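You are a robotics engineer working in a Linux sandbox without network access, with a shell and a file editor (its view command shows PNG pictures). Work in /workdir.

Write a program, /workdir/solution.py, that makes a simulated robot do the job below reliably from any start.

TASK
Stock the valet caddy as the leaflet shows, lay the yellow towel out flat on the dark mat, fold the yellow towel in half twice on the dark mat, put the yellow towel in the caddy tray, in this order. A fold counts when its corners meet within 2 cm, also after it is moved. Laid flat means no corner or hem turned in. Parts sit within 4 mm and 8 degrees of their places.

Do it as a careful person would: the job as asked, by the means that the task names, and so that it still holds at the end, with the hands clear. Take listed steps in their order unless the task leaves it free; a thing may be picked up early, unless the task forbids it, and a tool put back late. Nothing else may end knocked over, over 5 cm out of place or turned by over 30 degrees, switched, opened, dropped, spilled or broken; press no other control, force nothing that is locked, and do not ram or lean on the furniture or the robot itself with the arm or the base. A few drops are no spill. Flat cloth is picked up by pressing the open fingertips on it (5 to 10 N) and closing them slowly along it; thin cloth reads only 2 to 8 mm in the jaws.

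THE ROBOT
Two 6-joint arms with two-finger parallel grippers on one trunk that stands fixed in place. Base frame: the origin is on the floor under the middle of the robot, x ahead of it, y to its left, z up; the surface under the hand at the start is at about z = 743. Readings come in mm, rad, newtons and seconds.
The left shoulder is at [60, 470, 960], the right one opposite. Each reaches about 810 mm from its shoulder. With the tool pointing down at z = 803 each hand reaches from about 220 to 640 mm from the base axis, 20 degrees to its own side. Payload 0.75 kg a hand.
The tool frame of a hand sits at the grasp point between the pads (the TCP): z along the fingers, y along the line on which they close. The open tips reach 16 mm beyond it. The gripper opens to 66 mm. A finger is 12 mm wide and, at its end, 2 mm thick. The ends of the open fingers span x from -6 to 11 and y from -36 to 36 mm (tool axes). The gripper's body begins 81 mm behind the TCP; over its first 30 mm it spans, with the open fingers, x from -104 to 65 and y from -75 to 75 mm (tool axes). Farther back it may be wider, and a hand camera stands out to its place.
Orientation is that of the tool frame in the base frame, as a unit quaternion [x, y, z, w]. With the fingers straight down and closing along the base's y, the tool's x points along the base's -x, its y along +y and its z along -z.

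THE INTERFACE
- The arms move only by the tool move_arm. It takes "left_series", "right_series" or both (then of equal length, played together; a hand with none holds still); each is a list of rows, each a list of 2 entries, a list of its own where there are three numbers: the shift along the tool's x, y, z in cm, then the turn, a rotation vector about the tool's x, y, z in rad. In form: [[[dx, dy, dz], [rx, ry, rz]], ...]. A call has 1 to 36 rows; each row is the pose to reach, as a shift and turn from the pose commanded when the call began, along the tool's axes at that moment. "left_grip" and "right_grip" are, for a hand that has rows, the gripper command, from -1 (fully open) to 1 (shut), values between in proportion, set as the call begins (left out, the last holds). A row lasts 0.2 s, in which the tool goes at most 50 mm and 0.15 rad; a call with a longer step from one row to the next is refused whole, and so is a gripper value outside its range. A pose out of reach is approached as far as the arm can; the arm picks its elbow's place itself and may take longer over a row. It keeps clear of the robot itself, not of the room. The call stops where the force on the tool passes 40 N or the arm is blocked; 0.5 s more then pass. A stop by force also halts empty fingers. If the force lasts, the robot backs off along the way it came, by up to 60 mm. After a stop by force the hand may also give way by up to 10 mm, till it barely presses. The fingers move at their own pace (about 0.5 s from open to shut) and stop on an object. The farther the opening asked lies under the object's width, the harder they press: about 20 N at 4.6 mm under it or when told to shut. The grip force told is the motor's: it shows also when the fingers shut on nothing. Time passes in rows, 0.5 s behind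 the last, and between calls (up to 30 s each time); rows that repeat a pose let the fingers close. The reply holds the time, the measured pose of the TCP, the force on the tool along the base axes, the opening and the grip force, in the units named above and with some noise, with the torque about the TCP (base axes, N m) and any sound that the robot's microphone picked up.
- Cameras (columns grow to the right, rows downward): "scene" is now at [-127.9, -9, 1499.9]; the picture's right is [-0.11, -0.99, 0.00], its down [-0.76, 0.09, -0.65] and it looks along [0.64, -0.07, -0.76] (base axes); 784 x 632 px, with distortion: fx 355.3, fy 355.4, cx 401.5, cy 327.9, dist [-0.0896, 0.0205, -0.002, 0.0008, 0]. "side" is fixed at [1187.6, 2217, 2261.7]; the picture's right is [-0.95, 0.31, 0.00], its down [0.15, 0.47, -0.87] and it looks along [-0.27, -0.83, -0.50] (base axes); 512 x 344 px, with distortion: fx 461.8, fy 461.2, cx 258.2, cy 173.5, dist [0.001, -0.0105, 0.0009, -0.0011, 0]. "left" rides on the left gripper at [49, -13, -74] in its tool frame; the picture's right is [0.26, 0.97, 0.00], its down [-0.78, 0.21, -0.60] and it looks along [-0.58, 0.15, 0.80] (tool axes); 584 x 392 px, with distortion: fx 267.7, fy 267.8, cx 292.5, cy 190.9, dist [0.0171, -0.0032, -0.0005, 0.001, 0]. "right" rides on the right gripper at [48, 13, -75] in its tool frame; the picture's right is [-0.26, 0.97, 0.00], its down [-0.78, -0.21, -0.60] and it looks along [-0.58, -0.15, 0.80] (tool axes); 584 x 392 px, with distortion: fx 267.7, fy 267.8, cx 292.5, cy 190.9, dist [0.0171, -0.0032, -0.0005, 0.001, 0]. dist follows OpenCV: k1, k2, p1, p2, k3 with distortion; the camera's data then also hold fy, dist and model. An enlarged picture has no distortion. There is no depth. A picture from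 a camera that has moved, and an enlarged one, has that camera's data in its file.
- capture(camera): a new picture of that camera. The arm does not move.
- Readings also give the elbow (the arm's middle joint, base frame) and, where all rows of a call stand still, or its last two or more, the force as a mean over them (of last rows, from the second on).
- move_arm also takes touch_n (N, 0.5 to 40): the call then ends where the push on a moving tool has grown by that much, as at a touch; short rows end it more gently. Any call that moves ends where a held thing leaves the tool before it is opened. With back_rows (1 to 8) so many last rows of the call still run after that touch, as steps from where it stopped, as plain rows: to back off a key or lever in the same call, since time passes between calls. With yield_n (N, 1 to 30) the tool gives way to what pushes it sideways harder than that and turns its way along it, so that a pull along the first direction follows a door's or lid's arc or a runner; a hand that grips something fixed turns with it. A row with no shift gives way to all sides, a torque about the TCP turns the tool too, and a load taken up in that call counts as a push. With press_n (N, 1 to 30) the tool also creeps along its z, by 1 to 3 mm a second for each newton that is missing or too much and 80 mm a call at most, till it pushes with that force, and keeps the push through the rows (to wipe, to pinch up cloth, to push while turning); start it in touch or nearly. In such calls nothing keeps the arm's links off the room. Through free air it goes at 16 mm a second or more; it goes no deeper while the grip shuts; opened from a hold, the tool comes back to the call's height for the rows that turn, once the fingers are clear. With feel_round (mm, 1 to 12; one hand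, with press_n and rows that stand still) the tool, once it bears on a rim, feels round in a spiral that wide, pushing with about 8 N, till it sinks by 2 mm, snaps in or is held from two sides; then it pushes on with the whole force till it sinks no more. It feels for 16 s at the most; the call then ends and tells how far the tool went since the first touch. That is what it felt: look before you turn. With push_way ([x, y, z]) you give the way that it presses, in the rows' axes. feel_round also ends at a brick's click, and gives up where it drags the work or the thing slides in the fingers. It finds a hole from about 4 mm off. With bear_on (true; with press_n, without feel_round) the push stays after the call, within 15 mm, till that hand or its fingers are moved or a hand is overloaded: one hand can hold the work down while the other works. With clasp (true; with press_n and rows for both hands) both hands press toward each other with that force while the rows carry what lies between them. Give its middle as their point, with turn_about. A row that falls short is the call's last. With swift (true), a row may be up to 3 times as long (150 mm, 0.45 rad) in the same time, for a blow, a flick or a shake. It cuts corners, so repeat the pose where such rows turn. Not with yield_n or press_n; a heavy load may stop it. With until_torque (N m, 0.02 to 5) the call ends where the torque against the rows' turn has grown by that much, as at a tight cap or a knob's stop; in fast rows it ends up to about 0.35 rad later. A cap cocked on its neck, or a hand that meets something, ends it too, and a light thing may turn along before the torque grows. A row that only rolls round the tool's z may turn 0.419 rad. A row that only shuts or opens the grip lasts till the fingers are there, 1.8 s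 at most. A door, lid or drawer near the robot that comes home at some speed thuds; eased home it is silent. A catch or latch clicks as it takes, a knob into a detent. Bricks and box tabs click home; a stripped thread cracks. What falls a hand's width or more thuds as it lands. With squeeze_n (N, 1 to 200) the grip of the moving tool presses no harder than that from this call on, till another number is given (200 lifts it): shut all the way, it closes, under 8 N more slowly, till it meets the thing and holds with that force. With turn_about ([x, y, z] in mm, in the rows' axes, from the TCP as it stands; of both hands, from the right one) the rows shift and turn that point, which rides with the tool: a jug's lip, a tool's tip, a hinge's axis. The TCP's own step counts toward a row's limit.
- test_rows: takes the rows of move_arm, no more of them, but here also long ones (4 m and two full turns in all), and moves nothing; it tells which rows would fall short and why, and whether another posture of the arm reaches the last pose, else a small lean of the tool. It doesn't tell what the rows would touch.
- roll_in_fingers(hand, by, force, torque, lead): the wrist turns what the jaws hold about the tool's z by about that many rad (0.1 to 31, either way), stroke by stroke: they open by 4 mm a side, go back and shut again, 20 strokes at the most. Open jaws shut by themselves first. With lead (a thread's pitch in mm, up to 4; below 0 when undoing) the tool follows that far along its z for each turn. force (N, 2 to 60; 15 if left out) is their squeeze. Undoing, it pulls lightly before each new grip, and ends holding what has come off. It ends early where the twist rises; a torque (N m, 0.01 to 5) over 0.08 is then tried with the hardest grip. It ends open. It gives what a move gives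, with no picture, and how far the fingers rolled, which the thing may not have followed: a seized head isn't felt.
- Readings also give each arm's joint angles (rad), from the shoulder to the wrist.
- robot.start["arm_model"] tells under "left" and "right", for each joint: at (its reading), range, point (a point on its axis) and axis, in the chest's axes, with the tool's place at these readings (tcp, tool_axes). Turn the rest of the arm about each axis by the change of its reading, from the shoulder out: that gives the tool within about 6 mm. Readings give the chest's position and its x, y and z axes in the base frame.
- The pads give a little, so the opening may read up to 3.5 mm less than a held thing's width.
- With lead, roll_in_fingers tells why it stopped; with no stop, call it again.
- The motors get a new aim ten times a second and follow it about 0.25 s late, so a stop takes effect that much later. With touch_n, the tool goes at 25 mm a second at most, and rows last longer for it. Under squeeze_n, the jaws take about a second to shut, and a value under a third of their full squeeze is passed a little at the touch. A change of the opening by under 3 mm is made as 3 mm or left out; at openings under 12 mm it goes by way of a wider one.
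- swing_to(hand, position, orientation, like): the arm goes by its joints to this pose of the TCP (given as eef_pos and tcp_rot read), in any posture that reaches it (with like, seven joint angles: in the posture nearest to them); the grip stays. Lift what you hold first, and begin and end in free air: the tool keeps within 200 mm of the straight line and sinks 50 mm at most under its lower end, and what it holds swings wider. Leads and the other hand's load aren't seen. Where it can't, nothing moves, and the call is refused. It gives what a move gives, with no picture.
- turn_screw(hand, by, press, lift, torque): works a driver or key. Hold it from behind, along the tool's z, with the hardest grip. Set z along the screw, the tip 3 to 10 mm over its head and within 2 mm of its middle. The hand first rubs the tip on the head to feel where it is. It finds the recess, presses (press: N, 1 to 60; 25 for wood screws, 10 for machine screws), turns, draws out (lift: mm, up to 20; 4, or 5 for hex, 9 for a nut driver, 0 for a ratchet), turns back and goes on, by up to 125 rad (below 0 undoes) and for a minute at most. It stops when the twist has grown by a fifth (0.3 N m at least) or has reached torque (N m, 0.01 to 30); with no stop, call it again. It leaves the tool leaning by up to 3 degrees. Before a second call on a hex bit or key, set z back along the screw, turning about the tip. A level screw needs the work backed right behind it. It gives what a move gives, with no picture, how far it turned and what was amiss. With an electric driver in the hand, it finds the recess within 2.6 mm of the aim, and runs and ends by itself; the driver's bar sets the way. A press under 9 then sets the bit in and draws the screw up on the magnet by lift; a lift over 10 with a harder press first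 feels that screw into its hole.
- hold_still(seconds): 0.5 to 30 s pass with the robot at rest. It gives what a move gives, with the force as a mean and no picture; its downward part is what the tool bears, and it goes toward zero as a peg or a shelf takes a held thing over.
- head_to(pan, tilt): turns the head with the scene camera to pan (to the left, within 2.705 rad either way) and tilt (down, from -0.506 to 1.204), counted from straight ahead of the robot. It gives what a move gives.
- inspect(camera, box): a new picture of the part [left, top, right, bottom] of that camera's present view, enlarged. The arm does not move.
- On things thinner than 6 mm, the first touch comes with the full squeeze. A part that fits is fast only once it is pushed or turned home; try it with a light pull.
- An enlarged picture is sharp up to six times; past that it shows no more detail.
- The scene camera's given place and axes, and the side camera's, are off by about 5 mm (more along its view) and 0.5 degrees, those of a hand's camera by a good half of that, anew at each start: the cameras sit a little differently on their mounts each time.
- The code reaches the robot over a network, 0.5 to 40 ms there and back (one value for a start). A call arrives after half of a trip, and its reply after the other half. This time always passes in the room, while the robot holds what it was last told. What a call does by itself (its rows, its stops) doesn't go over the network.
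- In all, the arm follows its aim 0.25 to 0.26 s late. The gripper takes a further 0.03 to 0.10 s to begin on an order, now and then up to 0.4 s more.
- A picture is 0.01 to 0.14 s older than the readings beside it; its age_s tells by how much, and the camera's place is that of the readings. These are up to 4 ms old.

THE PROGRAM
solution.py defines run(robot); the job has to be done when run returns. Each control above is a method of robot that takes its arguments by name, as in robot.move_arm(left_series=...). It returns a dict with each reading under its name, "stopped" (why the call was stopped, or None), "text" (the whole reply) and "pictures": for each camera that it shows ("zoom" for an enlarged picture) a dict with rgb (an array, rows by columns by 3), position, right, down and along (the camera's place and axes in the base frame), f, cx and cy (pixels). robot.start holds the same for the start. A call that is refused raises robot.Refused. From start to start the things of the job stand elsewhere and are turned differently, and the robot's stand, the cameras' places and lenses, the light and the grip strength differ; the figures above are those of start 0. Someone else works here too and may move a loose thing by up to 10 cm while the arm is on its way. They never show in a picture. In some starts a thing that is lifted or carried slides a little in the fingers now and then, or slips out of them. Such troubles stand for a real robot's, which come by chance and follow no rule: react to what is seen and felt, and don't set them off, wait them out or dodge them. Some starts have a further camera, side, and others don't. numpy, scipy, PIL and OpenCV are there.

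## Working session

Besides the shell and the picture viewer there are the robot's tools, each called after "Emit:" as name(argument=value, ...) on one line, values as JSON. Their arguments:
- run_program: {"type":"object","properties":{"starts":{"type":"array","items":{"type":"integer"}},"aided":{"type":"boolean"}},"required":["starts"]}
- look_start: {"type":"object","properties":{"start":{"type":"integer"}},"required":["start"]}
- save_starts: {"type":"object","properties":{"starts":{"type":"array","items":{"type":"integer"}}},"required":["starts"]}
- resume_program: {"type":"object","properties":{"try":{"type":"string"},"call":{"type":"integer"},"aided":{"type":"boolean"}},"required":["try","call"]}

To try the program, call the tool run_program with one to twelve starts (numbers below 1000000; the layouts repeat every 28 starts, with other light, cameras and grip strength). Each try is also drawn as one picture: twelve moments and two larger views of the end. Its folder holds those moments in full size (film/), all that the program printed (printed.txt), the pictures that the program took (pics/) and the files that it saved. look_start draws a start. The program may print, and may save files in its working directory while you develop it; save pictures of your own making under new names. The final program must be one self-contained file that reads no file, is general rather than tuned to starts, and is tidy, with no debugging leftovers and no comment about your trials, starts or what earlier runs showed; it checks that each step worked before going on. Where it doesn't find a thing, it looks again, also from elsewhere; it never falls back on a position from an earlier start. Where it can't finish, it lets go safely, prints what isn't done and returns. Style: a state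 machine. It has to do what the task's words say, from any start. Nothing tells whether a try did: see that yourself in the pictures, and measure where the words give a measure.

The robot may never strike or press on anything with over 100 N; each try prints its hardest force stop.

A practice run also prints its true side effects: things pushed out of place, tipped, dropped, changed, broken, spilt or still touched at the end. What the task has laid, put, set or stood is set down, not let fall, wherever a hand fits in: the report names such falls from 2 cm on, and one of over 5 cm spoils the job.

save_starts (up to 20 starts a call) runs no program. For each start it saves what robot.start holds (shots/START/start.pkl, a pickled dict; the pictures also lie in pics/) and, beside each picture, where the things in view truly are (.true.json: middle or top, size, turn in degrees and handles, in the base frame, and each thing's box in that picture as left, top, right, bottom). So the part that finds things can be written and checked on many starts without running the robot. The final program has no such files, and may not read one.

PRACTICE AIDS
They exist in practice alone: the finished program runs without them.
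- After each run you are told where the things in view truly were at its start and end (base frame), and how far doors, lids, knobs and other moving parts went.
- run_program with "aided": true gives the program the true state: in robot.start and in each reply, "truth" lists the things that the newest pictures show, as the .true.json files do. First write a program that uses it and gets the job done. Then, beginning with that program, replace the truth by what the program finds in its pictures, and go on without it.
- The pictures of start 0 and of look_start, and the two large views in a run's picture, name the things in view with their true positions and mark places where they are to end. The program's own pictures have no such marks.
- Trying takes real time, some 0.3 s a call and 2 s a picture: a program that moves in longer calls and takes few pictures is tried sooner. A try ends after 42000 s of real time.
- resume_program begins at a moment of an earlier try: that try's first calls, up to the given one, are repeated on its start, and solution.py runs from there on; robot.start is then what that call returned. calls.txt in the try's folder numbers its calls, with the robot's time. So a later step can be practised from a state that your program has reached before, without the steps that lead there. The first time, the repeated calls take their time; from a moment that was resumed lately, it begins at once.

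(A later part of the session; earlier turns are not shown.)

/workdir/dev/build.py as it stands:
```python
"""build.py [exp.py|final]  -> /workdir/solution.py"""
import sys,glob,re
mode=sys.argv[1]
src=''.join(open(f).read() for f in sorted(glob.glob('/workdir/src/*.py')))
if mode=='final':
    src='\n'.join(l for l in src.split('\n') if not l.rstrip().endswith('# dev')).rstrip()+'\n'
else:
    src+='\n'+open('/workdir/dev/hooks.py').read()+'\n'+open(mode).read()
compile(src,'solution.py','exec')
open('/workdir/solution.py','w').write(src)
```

View /workdir/view/a.png

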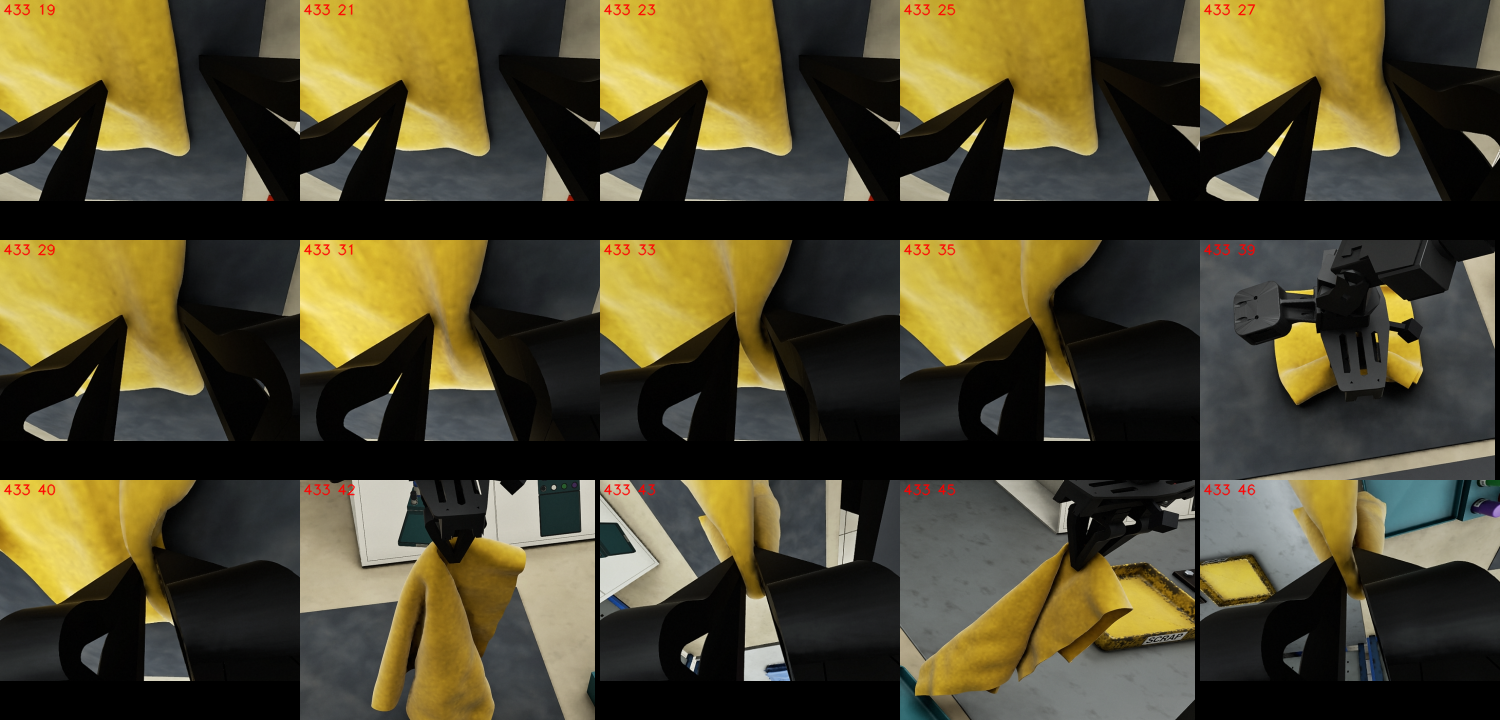

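```bash
cd /workdir; ls; wc -l src/*.py; cat exp/z1.py; cat dev/b.sh; cat exp/full.py
```

```text
dev
exp
pics
runs
shots
solution.py
src
src_044
src_046
src_047
src_048
src_081
src_089
src_094
src_110
src_113
src_114
src_117
src_129
src_135
src_136
src_137
src_138
start0
view
    32 src/00_head.py
   183 src/10_geometry.py
   347 src/20_arm.py
   140 src/30_calibration.py
   293 src/40_kit.py
   240 src/50_handling.py
   247 src/60_towel.py
   383 src/70_cloth.py
   231 src/80_stock.py
   513 src/90_towel_job.py
    35 src/95_run.py
  2644 total

_main = main
def main(robot):
    if robot.start['time'] < 5: return _main(robot)
    job,rig,L,R=begin(robot); Dev.before=np.array([[592.0,122.0,751.0],[581.0,-185.0,748.0],[265.0,-171.0,746.0],[277.0,147.0,744.0]]); trace('TOWEL before',Dev.before); job.layered=True
    job.seek_towel(); towel('fold2')
    _p=Rig.press
    def press(rig,*a,**k):
        r=_p(rig,*a,**k); keep('hang',rig.look(R)); trace('press',R.place.tip,R.width,R.force); return r
    Rig.press=press
    job.stow(); Rig.press=_p
    job.check_tray()
run=guarded(main)
#!/bin/bash
# b.sh exp1 exp2 ... : concatenates experiments and builds
cd /workdir; rm -f /tmp/exp.py; for f in "$@"; do cat exp/$f.py >> /tmp/exp.py; done; python3 dev/build.py /tmp/exp.py
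LAY={0: (0, [484, -532], 0.47), 1: (0, [439, -522], 0.7), 2: (0, [498, -536], -0.02), 3: (0, [388, -419], -1.68), 4: (0, [420, -564], -0.82), 5: (0, [531, -583], -0.54), 6: (0, [467, -399], -1.2), 7: (0, [491, -479], -1.45), 8: (0, [418, -484], 0.28), 9: (0, [474, -373], -0.98), 10: (0, [502, -479], -2.95), 11: (0, [420, -424], 0.03), 12: (0, [402, -473], -0.68), 13: (0, [350, -482], 0.1), 14: (0, [414, -460], -1.27), 15: (0, [440, -464], 1.19), 16: (0, [397, -395], 0.12), 17: (0, [453, -480], -1.75), 18: (0, [405, -509], 0.28), 19: (0, [394, -407], 1.54), 20: (0, [442, -457], -1.68), 21: (0, [417, -451], -1.52), 22: (0, [368, -381], 1.68), 23: (0, [476, -385], 0.35), 24: (0, [471, -518], -1.26), 25: (0, [513, -365], -0.21), 26: (0, [473, -358], 2.88), 27: (0, [501, -549], 0.45)}
def LAYOUT(job): return min(LAY, key=lambda n: length(job.caddy.origin - LAY[n][1]) + 100 * abs(wrap(job.caddy.yaw - LAY[n][2])))
def VARIANT(job): return LAYOUT(job)
BUDGET = 4500
def watch(job, state):
    if _time.time() - Dev.cur.t0 > BUDGET - {State.DRAW_OUT:900,State.SPREAD:500,State.FOLD_ONCE:300,State.FOLD_AGAIN:300}.get(state,0) and state < State.STOW: raise Over
    trace('==', state.name)
    if job.caddy: save_job(job)
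def blame(t): trace('TROUBLE' if isinstance(t, Trouble) else 'CRASH', t if isinstance(t, Trouble) else _tb.format_exc()[-700:].replace('\n', ' '))
_ct = Job.check_tray
def check_tray(job):
    _ct(job); trace('== DONE'); snap('done', at(job.left_at, 760.), (130, 130, 20)); return State.FIND_TOWEL
Job.check_tray = check_tray
_run = run
def main(robot):
    Dev.jaws = False
    with suppress(Over): _run(robot)
run=guarded(main)
```

```bash
cd /workdir; cat src/90_towel_job.py src/95_run.py
```

```text
EASY_REACH = np.array([428.0, 0.0])         # both hands reach the near and far hem of a towel that lies here
FOLDING = [(190, 170), (146, 110), (118, 92)]    # the fingertips' way: short of the other end, and height
OVERLAP = np.array([0.0, 0.0])              # a corner is laid so far beyond the one under it, as the layers creep
RIDGE_OPENING = 50.0
MOST_PULLS = 5                              # at the hems, each time that the towel has been laid
TRAY_OFFSET = np.array([0.0, 11.0])         # the folded towel is drawn so far beyond the tray's middle
STRIP = np.tile([WHOLE, HALF], 2)
ASIDE = 0.52                                # the left hand's tilt that makes room for the right


class Job(Stocking):
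    """The further states, which spread, fold and stow the towel."""

    def __init__(self, robot):
        super().__init__(robot)
        self.towel = None       # its outline as last seen
        self.left_at = None     # where it was last put down
        self.shunned = None     # a point at which it has no corner to be taken
        self.layered = False    # whether its corners may lie on one another
        self.turns = {}         # for each hand that holds a corner, the yaw at which to lay it
        self.lip = False        # whether its far hem was left standing up
        self.inset = HEM_INSET  # how far from its corners that hem was held
        self.drawn = None       # the way along which it was drawn into the tray
        self.tended = []        # the pulls at its hems since it was laid
        self.spreads = 0        # how often it has been spread since it was opened out

    def free_near(self, spot, room=SIDE / 2 + 92):
        """The point nearest to a spot that leaves some room between itself and the stocked caddy."""
        return np.array([spot[0], max([spot[1]] + [foot[1] + room for _, foot in self.standing()])])

    def on_mat_near(self, spot):
        """The like, for the middle of the towel when it is to lie wholly on the mat."""
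        play = MAT_HALF - SIDE / 2 - [9, 12]
        return np.clip(self.free_near(spot), self.mat.origin - play, self.mat.origin + play)

    def on_mat(self, outline):
        return bool(np.all(np.abs(self.mat.local(outline.border)) < MAT_HALF + 2 * FRINGE))

    def seek_towel(self):
        spots = [self.left_at] * (self.left_at is not None) + list(self.mat.world([[100, 370], [0, 0], [0, -400]]))
        for spot in spots:
            self.towel = scan(self.rig, self.rig.arms, spot, 430 if self.towel else 330)
            if len(self.towel.border):
                self.left_at = self.towel.middle
                return self.towel
        raise Trouble("the towel is not to be seen")

    def find_towel(self):
        """Looks at the towel and decides what it needs next."""
        for arm in self.rig.arms:
            arm.obstacles = self.standing()
        outline = self.seek_towel()
        towel('scan')  # dev
        if abs(outline.box()[0].yaw) > 0.5 or not outline.measures(WHOLE, 90, 25, 90):
            return State.DRAW_OUT
        flat, lipped = outline.is_flat(), self.lip and outline.measures(WHOLE, 32, 12, 24)
        placed = abs(outline.box()[0].yaw) < 0.2 and self.on_mat(outline)
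        if placed and flat:
            return State.FOLD_ONCE
        if lipped:
            return State.TURN_BACK
        if not flat and len(self.tended) < MOST_PULLS and any(self.stretchings()):
            return State.STRETCH
        if placed and outline.is_flat(ease=5.0):
            return State.FOLD_ONCE
        return State.SPREAD if outline.flaw(*NEAR_HEM) < 40 and self.spreads < 3 else State.DRAW_OUT

    def corner_pinch(self, arm, corner, inward, along, turn, laid_yaw, slide=STILL):
        """The place at which to pinch near a corner, so that the hand has about the laid yaw
        once it has made a turn."""
        middle = corner + (FLAP + PINCH_OPENING / 2) * inward + HEM_INSET * along
        return pinch_place(arm, middle, inward, self.level_at(middle) + 1.5, laid_yaw - turn, stroke=slide)

    def draw_out(self):
        """Hangs the towel from its best corner and draws it out along the bench."""
        rig, (left, right) = self.rig, self.rig.arms
        inner, scale = (self.towel.middle, 40) if self.shunned is None else (self.shunned, 8)
        for corner in sorted(self.towel.corners(), key=lambda corner: corner.flaw - length(corner.point - inner) / scale):
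            along, inward = sorted(corner.ways, key=lambda way: way @ across(corner.inward))
            turn = wrap(-math.pi / 4 - bearing(inward))
            slides = [-45 * along - 25 * inward, -45 * along, -70 * inward] * self.layered + [STILL]
            pinches = ((self.corner_pinch(left, corner.point, inward, along, turn, -0.7 * math.pi, slide), slide) for slide in slides)
            place, slide = next(((place, slide) for place, slide in pinches if place), (None, None))
            if place:
                break
        else:
            return self.fetch()
        trace('corner', corner.point, corner.flaw, corner.parts, place.yaw, turn, 'slide', slide)  # dev
        rig.rest(right)
        self.shunned = place.tip[:2]
        if not pinch(rig, left, place, slide):
            raise Trouble("the fingers did not catch the towel")
        drop = math.sqrt(2) * SIDE - 40
        start = np.array([max(self.mat.origin[0] - 120, 325), max(self.mat.origin[1] - 170, -160)])
        yaw = min(place.yaw + turn + 2 * math.pi * np.arange(-1, 2), key=lambda yaw: abs(yaw + 0.7))
        self.left_at, self.shunned, self.spreads = np.array([start[0], 180.0]), None, 0
        lead(rig, {left: [at(place.tip[:2] + 50 * corner.inward, MAT_Z + drop + 25)]}, speed=160)
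        lead(rig, {left: [at(start, MAT_Z + drop + 25)]}, {left: yaw}, pause=4)
        lead(rig, {left: [[start[0], y, MAT_Z + z] for y, z in ((start[1] + 100, drop - 40), (290, 50), (350, 25))]})
        towel('kite')  # dev
        return State.DOUBLE

    def fetch(self):
        """Brings a towel whose corners the left hand does not reach to the middle."""
        rig, outline = self.rig, self.towel
        points = outline.border + 35 * unit(outline.middle - outline.border)
        arm = min(rig.arms, key=lambda arm: length(outline.middle - arm.shoulder[:2]))
        middle = min([outline.middle, *points], key=lambda point: max(length(point - arm.shoulder[:2]), 580))
        rig.rest(rig.other(arm))
        places = [pinch_place(arm, middle, across(heading(yaw)), CLOTH_Z + 8, yaw)
                  for yaw in arm.azimuth(middle) + np.arange(-2.4, 2.5, 0.4)]
        if not pinch(rig, arm, max(filter(None, places), default=None,
                                   key=lambda place: clearance(place, PINCH_OPENING, self.standing()))):
            raise Trouble("the fingers did not catch the towel")
        self.lay_down([arm])
        return State.FIND_TOWEL

    def double(self):
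        """Takes the towel's trailing corner with the other hand and lays the towel down
        doubled, so that a corner next to the first one stands out on top."""
        rig, (left, right) = self.rig, self.rig.arms
        held = left.place.tip[:2]
        outline = glance(rig, right, held - 1.15 * SIDE * LEFTWARD)
        tip = outline.border[length(outline.border - held).argmax()]
        near = outline.border[length(outline.border - tip) < 80]
        inward = unit(unit(near - tip).sum(0))
        trace('tip', tip, length(tip - held), inward, [(c.point, c.flaw) for c in outline.corners()[:1]])  # dev
        self.layered = bool(length(tip - held) < 1.05 * SIDE)
        if self.layered:
            raise Trouble("the towel is not held by a corner")
        for middle, way in ((tip + 56 * inward - 13 * across(inward), inward), (tip + 35 * inward, across(inward))):
            if pinch(rig, right, pinch_place(right, middle, way, self.level_at(middle) + 1.5, 0.3)):
                break
        else:
            raise Trouble("the fingers did not catch the towel")
        drop, width = 0.72 * SIDE, span(rig) - 2
        end = np.array([DECK_X + drop + 125, max(self.mat.origin[1] + 55, -90)])
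        track = laying(end, AHEAD, drop, 70.0, 24.0)
        lifted = at(between_hands(rig) - 50 * LEFTWARD, track[0, 2])
        self.left_at = end - 80 * AHEAD
        lead(rig, abreast(rig, [lifted, track[0] + [45, 10, 0]], width),
             {right: right.place.yaw + wrap(math.pi / 2 - bearing(inward))})
        width = tauten(rig, 365.0)
        lead(rig, abreast(rig, track[:1], width), pause=3)
        towel('hang1')  # dev
        lead(rig, abreast(rig, track[1:], width), speed=110)
        unpinch(rig, {right: -LEFTWARD})
        towel('triangle')  # dev
        return State.TAKE_SECOND

    def take_second(self):
        """Takes the corner next to the one that the left hand holds."""
        rig, (left, right) = self.rig, self.rig.arms
        held = left.place.tip[:2]
        outline = glance(rig, right, held - [0.65 * SIDE, 0.65 * SIDE])
        corners = [corner for corner in outline.corners() if 0.72 < length(corner.point - held) / SIDE < 1.06]
        trace('second', [(c.point, c.flaw, length(c.point - held)) for c in corners[:2]])  # dev
        if not corners or corners[0].flaw > 8:
            raise Trouble("no second corner of the towel stands out")
        corner = corners[0]
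        along, inward = sorted(corner.ways, key=lambda way: -way @ (held - corner.point))
        turn = -bearing(inward)
        place, laid_yaw = self.corner_pinch(right, corner.point, inward, along, turn, math.pi / 2), left.place.yaw + math.pi / 4
        if length(corner.point - held) < 270:
            lead(rig, {left: [left.place.tip + 10 * UP]}, tilts={left: 0.5}, speed=10)
        if not pinch(rig, right, place):
            raise Trouble("the fingers did not catch the towel")
        self.turns = {left: laid_yaw, right: place.yaw + turn}
        return State.OPEN_OUT

    def open_out(self):
        """Lifts the towel by the two corners and lays it out toward the robot."""
        rig, middle = self.rig, self.on_mat_near(EASY_REACH - 25 * LEFTWARD)
        track = laying(middle - (SIDE / 2 - 42 - FLAP) * AHEAD, -AHEAD, SIDE - 47 - FLAP, 60.0, 23.0)
        top, width = track[0, 2], min(span(rig), SIDE - 2 * HEM_INSET - 20)
        way = unit((rig.left.place.tip - rig.right.place.tip)[:2])
        self.left_at = middle
        lead(rig, abreast(rig, [at(between_hands(rig) + 60 * AHEAD, top)], width, way))
        lead(rig, abreast(rig, [at(middle, top)], width), self.turns)
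        width = tauten(rig, SIDE - HEM_INSET)
        lead(rig, abreast(rig, track[:1], width), pause=4)
        lead(rig, abreast(rig, track[1:], width), speed=110)
        towel('laid2'); trace('span', span(rig), width)  # dev
        unpinch(rig, {arm: -AHEAD + 0.25 * arm.side * LEFTWARD for arm in rig.arms})
        self.tended, self.lip = [], False
        return State.FIND_TOWEL

    def pulls(self, hem):
        """The ways to take the slack out of a hem, the best first: for each hand a spot and a stroke.
        One hand hardly reaches the hem on the other's side, so it may only hold the cloth down."""
        (ends, outward), (short, hollow) = self.towel.ends(hem), self.towel.slack(hem)
        ways = unit(ends - ends[::-1])
        runs = (0.5 - 0.4 * ways @ AHEAD) * short + 0.7 * hollow + 3       # pleats lie near, where the towel was held
        yield "both ends", zip(self.rig.arms, ends, runs[:, None] * ways + 3 * outward)
        if hem in (LEFT_HEM, RIGHT_HEM):
            order = 1 if hem == LEFT_HEM else -1
            arms, (far, near), way = self.rig.arms[::order], ends[::order], order * ways[0]
            if hollow > 8:
                yield "far end", zip(arms, (far, near + 20 * way), ((runs.sum() - 3) * way + 3 * outward, STILL))
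            for aside in (50, 0, -50) * bool(short > 8):
                pin = self.towel.middle + 70 * way + aside * outward
                yield "near end", zip(arms, (near, pin), (-(short + 4) * way + 3 * outward, STILL))

    def stretchings(self):
        """The pulls at slack hems that are in reach and have not been tried yet, the worst hem first."""
        slacks = {hem: self.towel.slack(hem) for hem in (LEFT_HEM, NEAR_HEM, RIGHT_HEM, FAR_HEM)}
        trace('slacks', *slacks.items())  # dev
        for hem in sorted((hem for hem in slacks if slacks[hem].sum() > 10), key=lambda hem: -slacks[hem] @ [1, 2]):
            for kind, pull in self.pulls(hem):
                if (hem, kind) not in self.tended:
                    drags = {arm: (pull_place(arm, at(spot, self.level_at(spot) + LAYER), stroke), stroke)
                             for arm, spot, stroke in pull}
                    if all(place for place, _ in drags.values()):
                        yield (hem, kind), drags

    def stretch(self):
        """Draws the ends of a hem apart, which opens pleats and pulls out what is tucked in between them."""
        pull, drags = next(self.stretchings())
        trace('HEM', *pull, *[stroke for _, stroke in drags.values()])  # dev
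        self.tended.append(pull)
        pull_apart(self.rig, drags)
        return State.FIND_TOWEL

    def turn_over(self, hem, depths, middle, pitch):
        """Takes a hem with one fingertip of each hand standing so deep within it, the first depth
        that catches it, and lays the towel out around a middle with that hem on the other side.
        Returns where the fingertips are to let go."""
        rig, way, grasps = self.rig, AHEAD if hem == NEAR_HEM else -AHEAD, []
        corners, inward = self.towel.hem(*hem)
        spots = {arm: corner + FRINGE * inward + self.inset * unit(other - corner)
                 for arm, corner, other in zip(rig.arms, corners, corners[::-1])}

        def place(arm, depth):
            held = spots[arm] + depth * inward
            return scoop_place(arm, held, np.sign(depth) * inward, self.level_at(held), int(depth > 0), -arm.side * math.pi / 2)

        hover(rig, {arm: place(arm, depths[0]) for arm in rig.arms}, SCOOP_OPENING)
        for arm in rig.arms:
            for depth in depths:
                scoop(rig, arm, place(arm, depth), np.sign(depth) * inward)
                trace('ERR hem', arm.name, depth, arm.width)  # dev
                if has_cloth(arm):
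                    grasps.append(max(depth, 16.0))
                    break
            else:
                raise Trouble("the fingers did not catch the towel's hem")
        self.left_at, self.tended, self.lip = middle, [], hem == NEAR_HEM
        track = laying(middle + (SIDE / 2 - min(grasps)) * way, way, SIDE - min(grasps), 50.0, 14.0)
        width = hoist(rig, inward, at([EASY_REACH[0], middle[1]], track[0, 2]), wrap(bearing(way) - bearing(inward)))
        if hem == FAR_HEM:
            width = tauten(rig, SIDE - self.inset)
        lead(rig, abreast(rig, track[:1], width), pause=4)
        towel('hang'); trace('ERR tips', rig.left.place.tip, rig.right.place.tip)  # dev
        lead(rig, abreast(rig, track[1:], width), leans=dict.fromkeys(rig.arms, -pitch * way), speed=110)
< truncated lines 255-288 >
...rig, STILL, at(end - 60 * LEFTWARD, track[0, 2] + 10), wrap(math.pi - bearing(line)), tilts)
        lead(rig, abreast(rig, track[:1], width, -AHEAD), tilts=tilts, speed=80, pause=3)
        towel('hung'); trace('ERR end', end, rig.left.place.tip, rig.right.place.tip); jaws(rig, rig.left); jaws(rig, rig.right)  # dev
        lead(rig, abreast(rig, track[1:], width, -AHEAD), tilts=tilts, speed=80)
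        towel('fold1')  # dev
        let_lie(rig, dict.fromkeys(rig.arms, 0.5 * LEFTWARD))
        self.withdraw()
        return State.MATCH_ONCE

    def match_once(self):
        """Lays the upper half's edge on the lower half's at both ends. Slack would push it out
        again, and is therefore drawn round the crease."""
        rig, arm, level = self.rig, self.rig.right, MAT_Z + 2 * LAYER
        rig.rest(rig.left)
        trace('FOLD turned', fold_dist(towel('turned')))  # dev
        if not self.seek_towel().measures(STRIP, 45, 25, 35):
            raise Trouble("the first fold is not even")
        rig.rest(rig.left)
        for number in (NEAR_RIGHT, FAR_RIGHT):
            corner, outwards = self.towel.corner(number)
            side, end = sorted(outwards, key=lambda way: way @ LEFTWARD)
            slack = match_edges(rig, arm, over_corner(arm, corner, outwards, level), side[None], 0.0)[0]
            towel('swept')  # dev
            by_crease = drag_place(arm, at(corner - 60 * end - (SIDE / 2 - 40) * side, level), arm.place.yaw, -slack * side)
            if slack > 8 and by_crease:
                with Drag(rig, arm, by_crease) as drag:
                    drag.to(drag.spot - (slack - 2) * side, tries=3)
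                trace('VARIANT slack', round(slack)); towel('matched')  # dev
        if not self.seek_towel().measures(STRIP, 45, 25, 35):
            raise Trouble("the first fold is not even")
        return State.FOLD_AGAIN

    def take_end(self):
        """Scoops up both layers of the folded towel's near end; returns how far each hand holds it
        from its corner, inward and to the left."""
        rig, (left, right), offsets = self.rig, self.rig.arms, {}
        corners, inward = self.towel.hem(*NEAR_HEM)
        corners = dict(zip(rig.arms, corners))

        def place(arm, attempt=0):
            inset, tilt, more_dip = (-20, ASIDE, 0.05) if arm is left else (24, 0.0, 0.0)
            grasp = END_GRASP + 4 * attempt
            held = corners[arm] + (FRINGE + grasp) * inward + inset * across(inward)
            return scoop_place(arm, held, inward, MAT_Z, 2, -math.pi / 2, tilt, grasp, more_dip + 0.03 * attempt)

        hover(rig, {arm: place(arm) for arm in rig.arms}, SCOOP_OPENING)
        for arm, least, most in ((right, 1.2, 7.0), (left, 1.2, 20.0)):
            for attempt in range(3):
                held = scoop(rig, arm, place(arm, attempt), inward, END_GRASP + 4 * attempt)
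                trace('ERR scooped', arm.name, arm.width)  # dev
                if least < arm.width < most:
                    break
            if not has_cloth(arm):
                raise Trouble("the fingers did not catch the towel's end")
            offsets[arm] = Frame(corners[arm], bearing(inward)).local(held)
        return offsets

    def fold_again(self):
        """Lifts the near end and draws it back till the far one is in easy reach; then lays it on that one."""
        rig, (left, right), corners = self.rig, self.rig.arms, self.towel.quad()
        way = unit(np.array([1, -1, -1, 1]) @ corners)
        offsets = self.take_end()
        width, line = 0.99 * span(rig), unit((left.place.tip - right.place.tip)[:2])
        ahead = max(EASY_REACH[0], self.mat.origin[0] - 42) - between_hands(rig)[0]
        far_end = Frame(between_hands(rig) + ahead * way, bearing(way))
        track = [at(far_end.world([-back, 0]), MAT_Z + height) for back, height in [(ahead - 10, 70)] + FOLDING]
        self.left_at, self.shunned = far_end.world([-SIDE / 4, 0]), far_end.world([-SIDE / 2, SIDE / 4])
        towel('held'); trace('ERR held', *offsets.values(), [arm.width for arm in rig.arms])  # dev
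        lead(rig, abreast(rig, track[:2], width, line), tilts={left: ASIDE}, speed=90, pause=2)
        towel('pulled')  # dev
        guess = far_end.world([25, -width / 2 - offsets[right][1]])
        for tilt, stops in ((-0.22, track[2:]), (-0.36, [track[-1] + at(20 * across(way), 0.0)])):
            lead(rig, abreast(rig, stops, width, line), tilts={left: ASIDE, right: tilt}, speed=90, pause=3)
            view = rig.look(right)
            under = Outline([view], guess, 200).corner_near(guess, [-way, across(way)])
            keep('lower', view, guess=guess, side=-1); trace('ERR lower', guess, under)  # dev
            if under is not None:
                break
        else:
            raise Trouble("the towel's far end is not to be seen")
        spot = Frame(under, far_end.yaw).world(offsets[right] * [-1, 1] + OVERLAP)
        ends = {arm: at(spot + shift, MAT_Z + 4 * LAYER + 7)
                for arm, shift in ((right, 0), (left, (offsets[right] - offsets[left])[0] * way + width * across(way)))}
        yaw = far_end.yaw - math.pi / 2

        def room(leans):
            place = Place(np.zeros(3), yaw, leans[1] * heading(yaw) - leans[0] * way).with_tip(ends[right])
            return min(7.0, clearance(right.within_reach(place).with_tip(ends[right]), SCOOP_OPENING, right.obstacles))

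        pitch, shy = max(itertools.product((0.6, 0.4, 0.2, 0.0), (0.0, 0.07, 0.14)), key=room)
        trace('shy', (pitch, shy))  # dev
        lead(rig, {arm: [end + at(-75 * way, 58.0), end + at(-45 * way, 30.0), end + 6 * UP] for arm, end in ends.items()},
             dict.fromkeys(ends, yaw), {left: ASIDE + shy, right: shy}, {right: -pitch * way}, speed=70, pause=2)
        for _ in range(2):
            rig.go({arm: arm.place.with_tip(end) for arm, end in ends.items()}, speed=30, pause=2)
        towel('placed'); trace('ERR tips', *[arm.place.tip - end for arm, end in ends.items()])  # dev
        let_lie(rig, dict.fromkeys(ends, way))
        self.withdraw()
        return State.MATCH_AGAIN

    def match_again(self):
        """Strokes the top corner flat and lays it on the others."""
        rig, level = self.rig, MAT_Z + 4 * LAYER
        if not self.seek_towel().measures(HALF, 35, 35, 40) or self.towel.seam() > 0.22:
            raise Trouble("the second fold is not even")
        trace('FRAME', self.towel.box()[0].yaw); trace('FOLD rough', fold_dist(towel('rough')))  # dev
        rig.rest(rig.left)
        corner, outwards = self.towel.corner(FAR_RIGHT)
        stroke_out(rig, rig.right, corner, unit([2, 1] @ outwards), level)
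        towel('smoothed')  # dev
        even = self.seek_towel().measures(HALF, 30, 25, 30)
        trace('FRAME', self.towel.box()[0].yaw); trace('FOLD2', fold_dist(towel('fold2')))  # dev
        if not even:
            raise Trouble("the second fold is not even")
        return State.STOW

    def withdraw(self):
        """Raises both hands and parts them."""
        self.rig.go({arm: arm.within_reach(arm.place.at_height(HOVER_Z).shifted([-20, 90 * arm.side, 0]))
                     for arm in self.rig.arms})

    def stowings(self, held, inward):
        """The ways to take the folded towel at a point and draw it over a rim squarely into the tray,
        the best first: the hand's first and last place and the way in which it goes to the last."""
        arm, packet = self.rig.right, Frame(self.towel.quad().mean(0), bearing(inward) - math.pi / 2)
        for quarters, roll in itertools.product((2, 3, 1), (-math.pi / 2, math.pi / 2)):
            grip = scoop_place(arm, held, inward, MAT_Z, 4, roll, grasp=STACK_GRASP)
            laid = Frame(self.caddy.world(TRAY_MIDDLE), self.caddy.yaw + quarters * math.pi / 2)
            end, way = laid.world(packet.local(held) - TRAY_OFFSET), -across(heading(laid.yaw))
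            corners_hidden = abs(wrap(laid.yaw - 2.1 - arm.azimuth(end))) > 2.5
            if grip is None or corners_hidden or over_rim(end, way)[0, 0] < DECK_X + 45:
                continue
            yaw = arm.azimuth(end) + wrap(grip.yaw + laid.yaw - packet.yaw - arm.azimuth(end))
            last = Place(np.zeros(3), yaw, grip.tilt * heading(yaw)).with_tip(at(end, TRAY_Z + 14))
            gap = min(clearance(place, SCOOP_OPENING, arm.obstacles) for place in (last, last.shifted(at(10 * way, 20.0))))
            if gap > 5 and abs(yaw - arm.azimuth(end)) < 2.2 and arm.reaches(last, last.shifted(at(25 * way, 30.0))):
                trace('LAID', quarters, roll, laid.yaw - packet.yaw + self.towel.box()[0].yaw, 0, 0)  # dev
                yield grip, last, way

    def stow(self):
        """Takes the folded towel by the crease that wraps all its layers and draws it over the rim into the tray."""
        rig, arm = self.rig, self.rig.right
        rig.rest(rig.left)
        self.locate_caddy()
        corners, inward = self.towel.hem(*NEAR_HEM)
        place, last, way = next(self.stowings(np.mean(corners, 0) + STACK_GRASP * inward, inward), [None] * 3)
        if place is None:
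            raise Trouble("the folded towel or the tray is out of reach")
        held = scoop(rig, arm, place, inward, STACK_GRASP)
        if not has_cloth(arm):
            raise Trouble("the fingers did not catch the folded towel")
        trace('FOLD held', fold_dist(towel('held3')), arm.width, place.tilt); hanging(rig, arm, 0)  # dev
        drop, tilts, self.drawn = STACK_DROP, {arm: place.tilt}, way
        track = over_rim(last.tip[:2], way)
        high = HOLE_Z + BOTTLE.height + drop + 45
        self.left_at, self.shunned = self.caddy.world(TRAY_MIDDLE), track[-1, :2] - SIDE / 4 * across(way)
        lead(rig, {arm: [at(held + 20 * inward, MAT_Z + 0.5 * drop), at(held + 0.6 * drop * inward, MAT_Z + drop),
                         at(held + 0.6 * drop * inward, high)]}, tilts=tilts, speed=90)
        hanging(rig, arm, 60)  # dev
        lead(rig, {arm: [at(track[0], high)]}, {arm: last.yaw}, tilts, speed=100)
        hanging(rig, arm, 60)  # dev
        lead(rig, {arm: track[:1]}, tilts=tilts, pause=3)
        lead(rig, {arm: track[1:]}, tilts=tilts, speed=70)
        trace('FOLD in', fold_dist(towel('in'))); jaws(rig, arm)  # dev
        let_lie(rig, {arm: 0.6 * way})
        return State.CHECK_TRAY

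    def check_tray(self):
        """Lays the top corner, which creeps as the towel is moved, on the others again."""
        rig, arm = self.rig, self.rig.right
        self.towel = scan(rig, [arm], self.left_at, 330)
        c = towel('tray'); trace('TRAY', self.caddy.local(self.towel.middle) - TRAY_MIDDLE, fold_dist(c))  # dev
        if self.towel.measures(HALF, 45, 35, 50):
            number = length(self.towel.quad() - self.shunned).argmax()
            outwards = self.towel.corner(number)[1]
            corner = self.towel.outermost(outwards.sum(0))
            overhang = np.where(outwards @ self.drawn < -0.5, 4.0, -3.0)
            match_edges(rig, arm, over_corner(arm, corner, outwards, TRAY_Z + 4 * LAYER), outwards, overhang)
            self.towel = scan(rig, [arm], self.left_at, 330)
            trace('FINAL', fold_dist(towel('tidied')))  # dev
        if not self.towel.measures(HALF, 45, 35, 50):
            raise Trouble("the towel does not lie folded in the tray")
        rig.rest(arm)
        return State.DONE

    def lay_down(self, holders):
        """Puts down the towel, however it hangs from the hands, where both reach it."""
        rig = self.rig
        if len(holders) == 2 and span(rig) < 200:
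            rig.stay([holders.pop()], 3, opening=SCOOP_OPENING)
        for arm in set(rig.arms) - set(holders):
            rig.rest(arm)
        drop = SIDE if len(holders) == 2 else 1.3 * SIDE
        yaws = {arm: np.clip(arm.place.yaw, *arm.azimuth(EASY_REACH) + np.array([-2.0, 2.0])) for arm in holders}
        width = min(span(rig), SIDE - 2 * HEM_INSET) * (len(holders) - 1)
        track = np.array([at(EASY_REACH + [x, 0], MAT_Z + z) for x, z in ((170, drop + 30), (150, 0.8 * drop), (-110, 15))])
        self.left_at, self.shunned = EASY_REACH, track[-1, :2]
        lead(rig, {arm: [at(arm.place.tip, track[0, 2]), *abreast(rig, track, width)[arm]] for arm in holders}, yaws)
        let_lie(rig, {arm: -AHEAD for arm in holders})

    def let_go(self):
        """Puts down whatever the hands hold."""
        super().let_go()
        holders = [arm for arm in self.rig.arms if has_cloth(arm)]
        if any(arm.place.tip[2] > MAT_Z + 45 for arm in holders):
            self.lay_down(holders)
        elif holders:
            self.shunned = holders[0].place.tip[:2]
            let_lie(self.rig, {arm: STILL for arm in holders})

    def recover(self):
        """Lets go with care; failing that, lowers the hands that hold the towel where they are and opens them."""
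        for _ in range(2):
            with suppress(Trouble):
                return self.let_go()
        for arm in self.rig.arms:
            if not arm.load:
                with suppress(Trouble):
                    self.rig.move({arm: arm.within_reach(arm.place.at_height(min(arm.place.point[2], HOVER_Z)))}, speed=60)
                with suppress(Trouble):
                    self.rig.stay([arm], 3, opening=SCOOP_OPENING)

    def stand_clear(self):
        for arm in self.rig.arms:
            with suppress(Trouble):
                self.rig.rest(arm)


PATIENCE = 5000.0       # seconds after which the towel is not begun anew
MOST_FAILURES = 6       # of any one state of the stocking
TASKS = {State.CHECK_STOCK: "stock the caddy", State.TURN_BACK: "lay the towel out flat",
         State.MATCH_AGAIN: "fold it twice", State.CHECK_TRAY: "put it in the tray"}       # by their last states
SETBACKS = (Trouble, ValueError, IndexError, cv2.error)     # the others come of a picture that makes no sense


def after_setback(job, state):
    """The state with which to go on once one has failed; None if it is time to give up."""
    job.failures[state] += 1
    if state >= State.FIND_TOWEL:
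        return State.FIND_TOWEL if job.failures[state] < 4 * MOST_FAILURES else None
    if job.failures[state] >= MOST_FAILURES:
        return None
    return State.FIND_CADDY if state >= State.HAND_OVER else state


def run(robot):
    job, state = Job(robot), State.CALIBRATE
    while state is not State.DONE:
        watch(job, state)  # dev
        try:
            following = getattr(job, state.name.lower())()
        except SETBACKS as setback:
            print(f"{state.name}: {setback}")
            blame(setback)  # dev
            job.recover()
            following = after_setback(job, state)
        if following is None or (following is State.DRAW_OUT and job.rig.time > PATIENCE):
            print("Not done:", "; ".join(task for last, task in TASKS.items() if last >= state))
            break
        state = following
    job.stand_clear()
```

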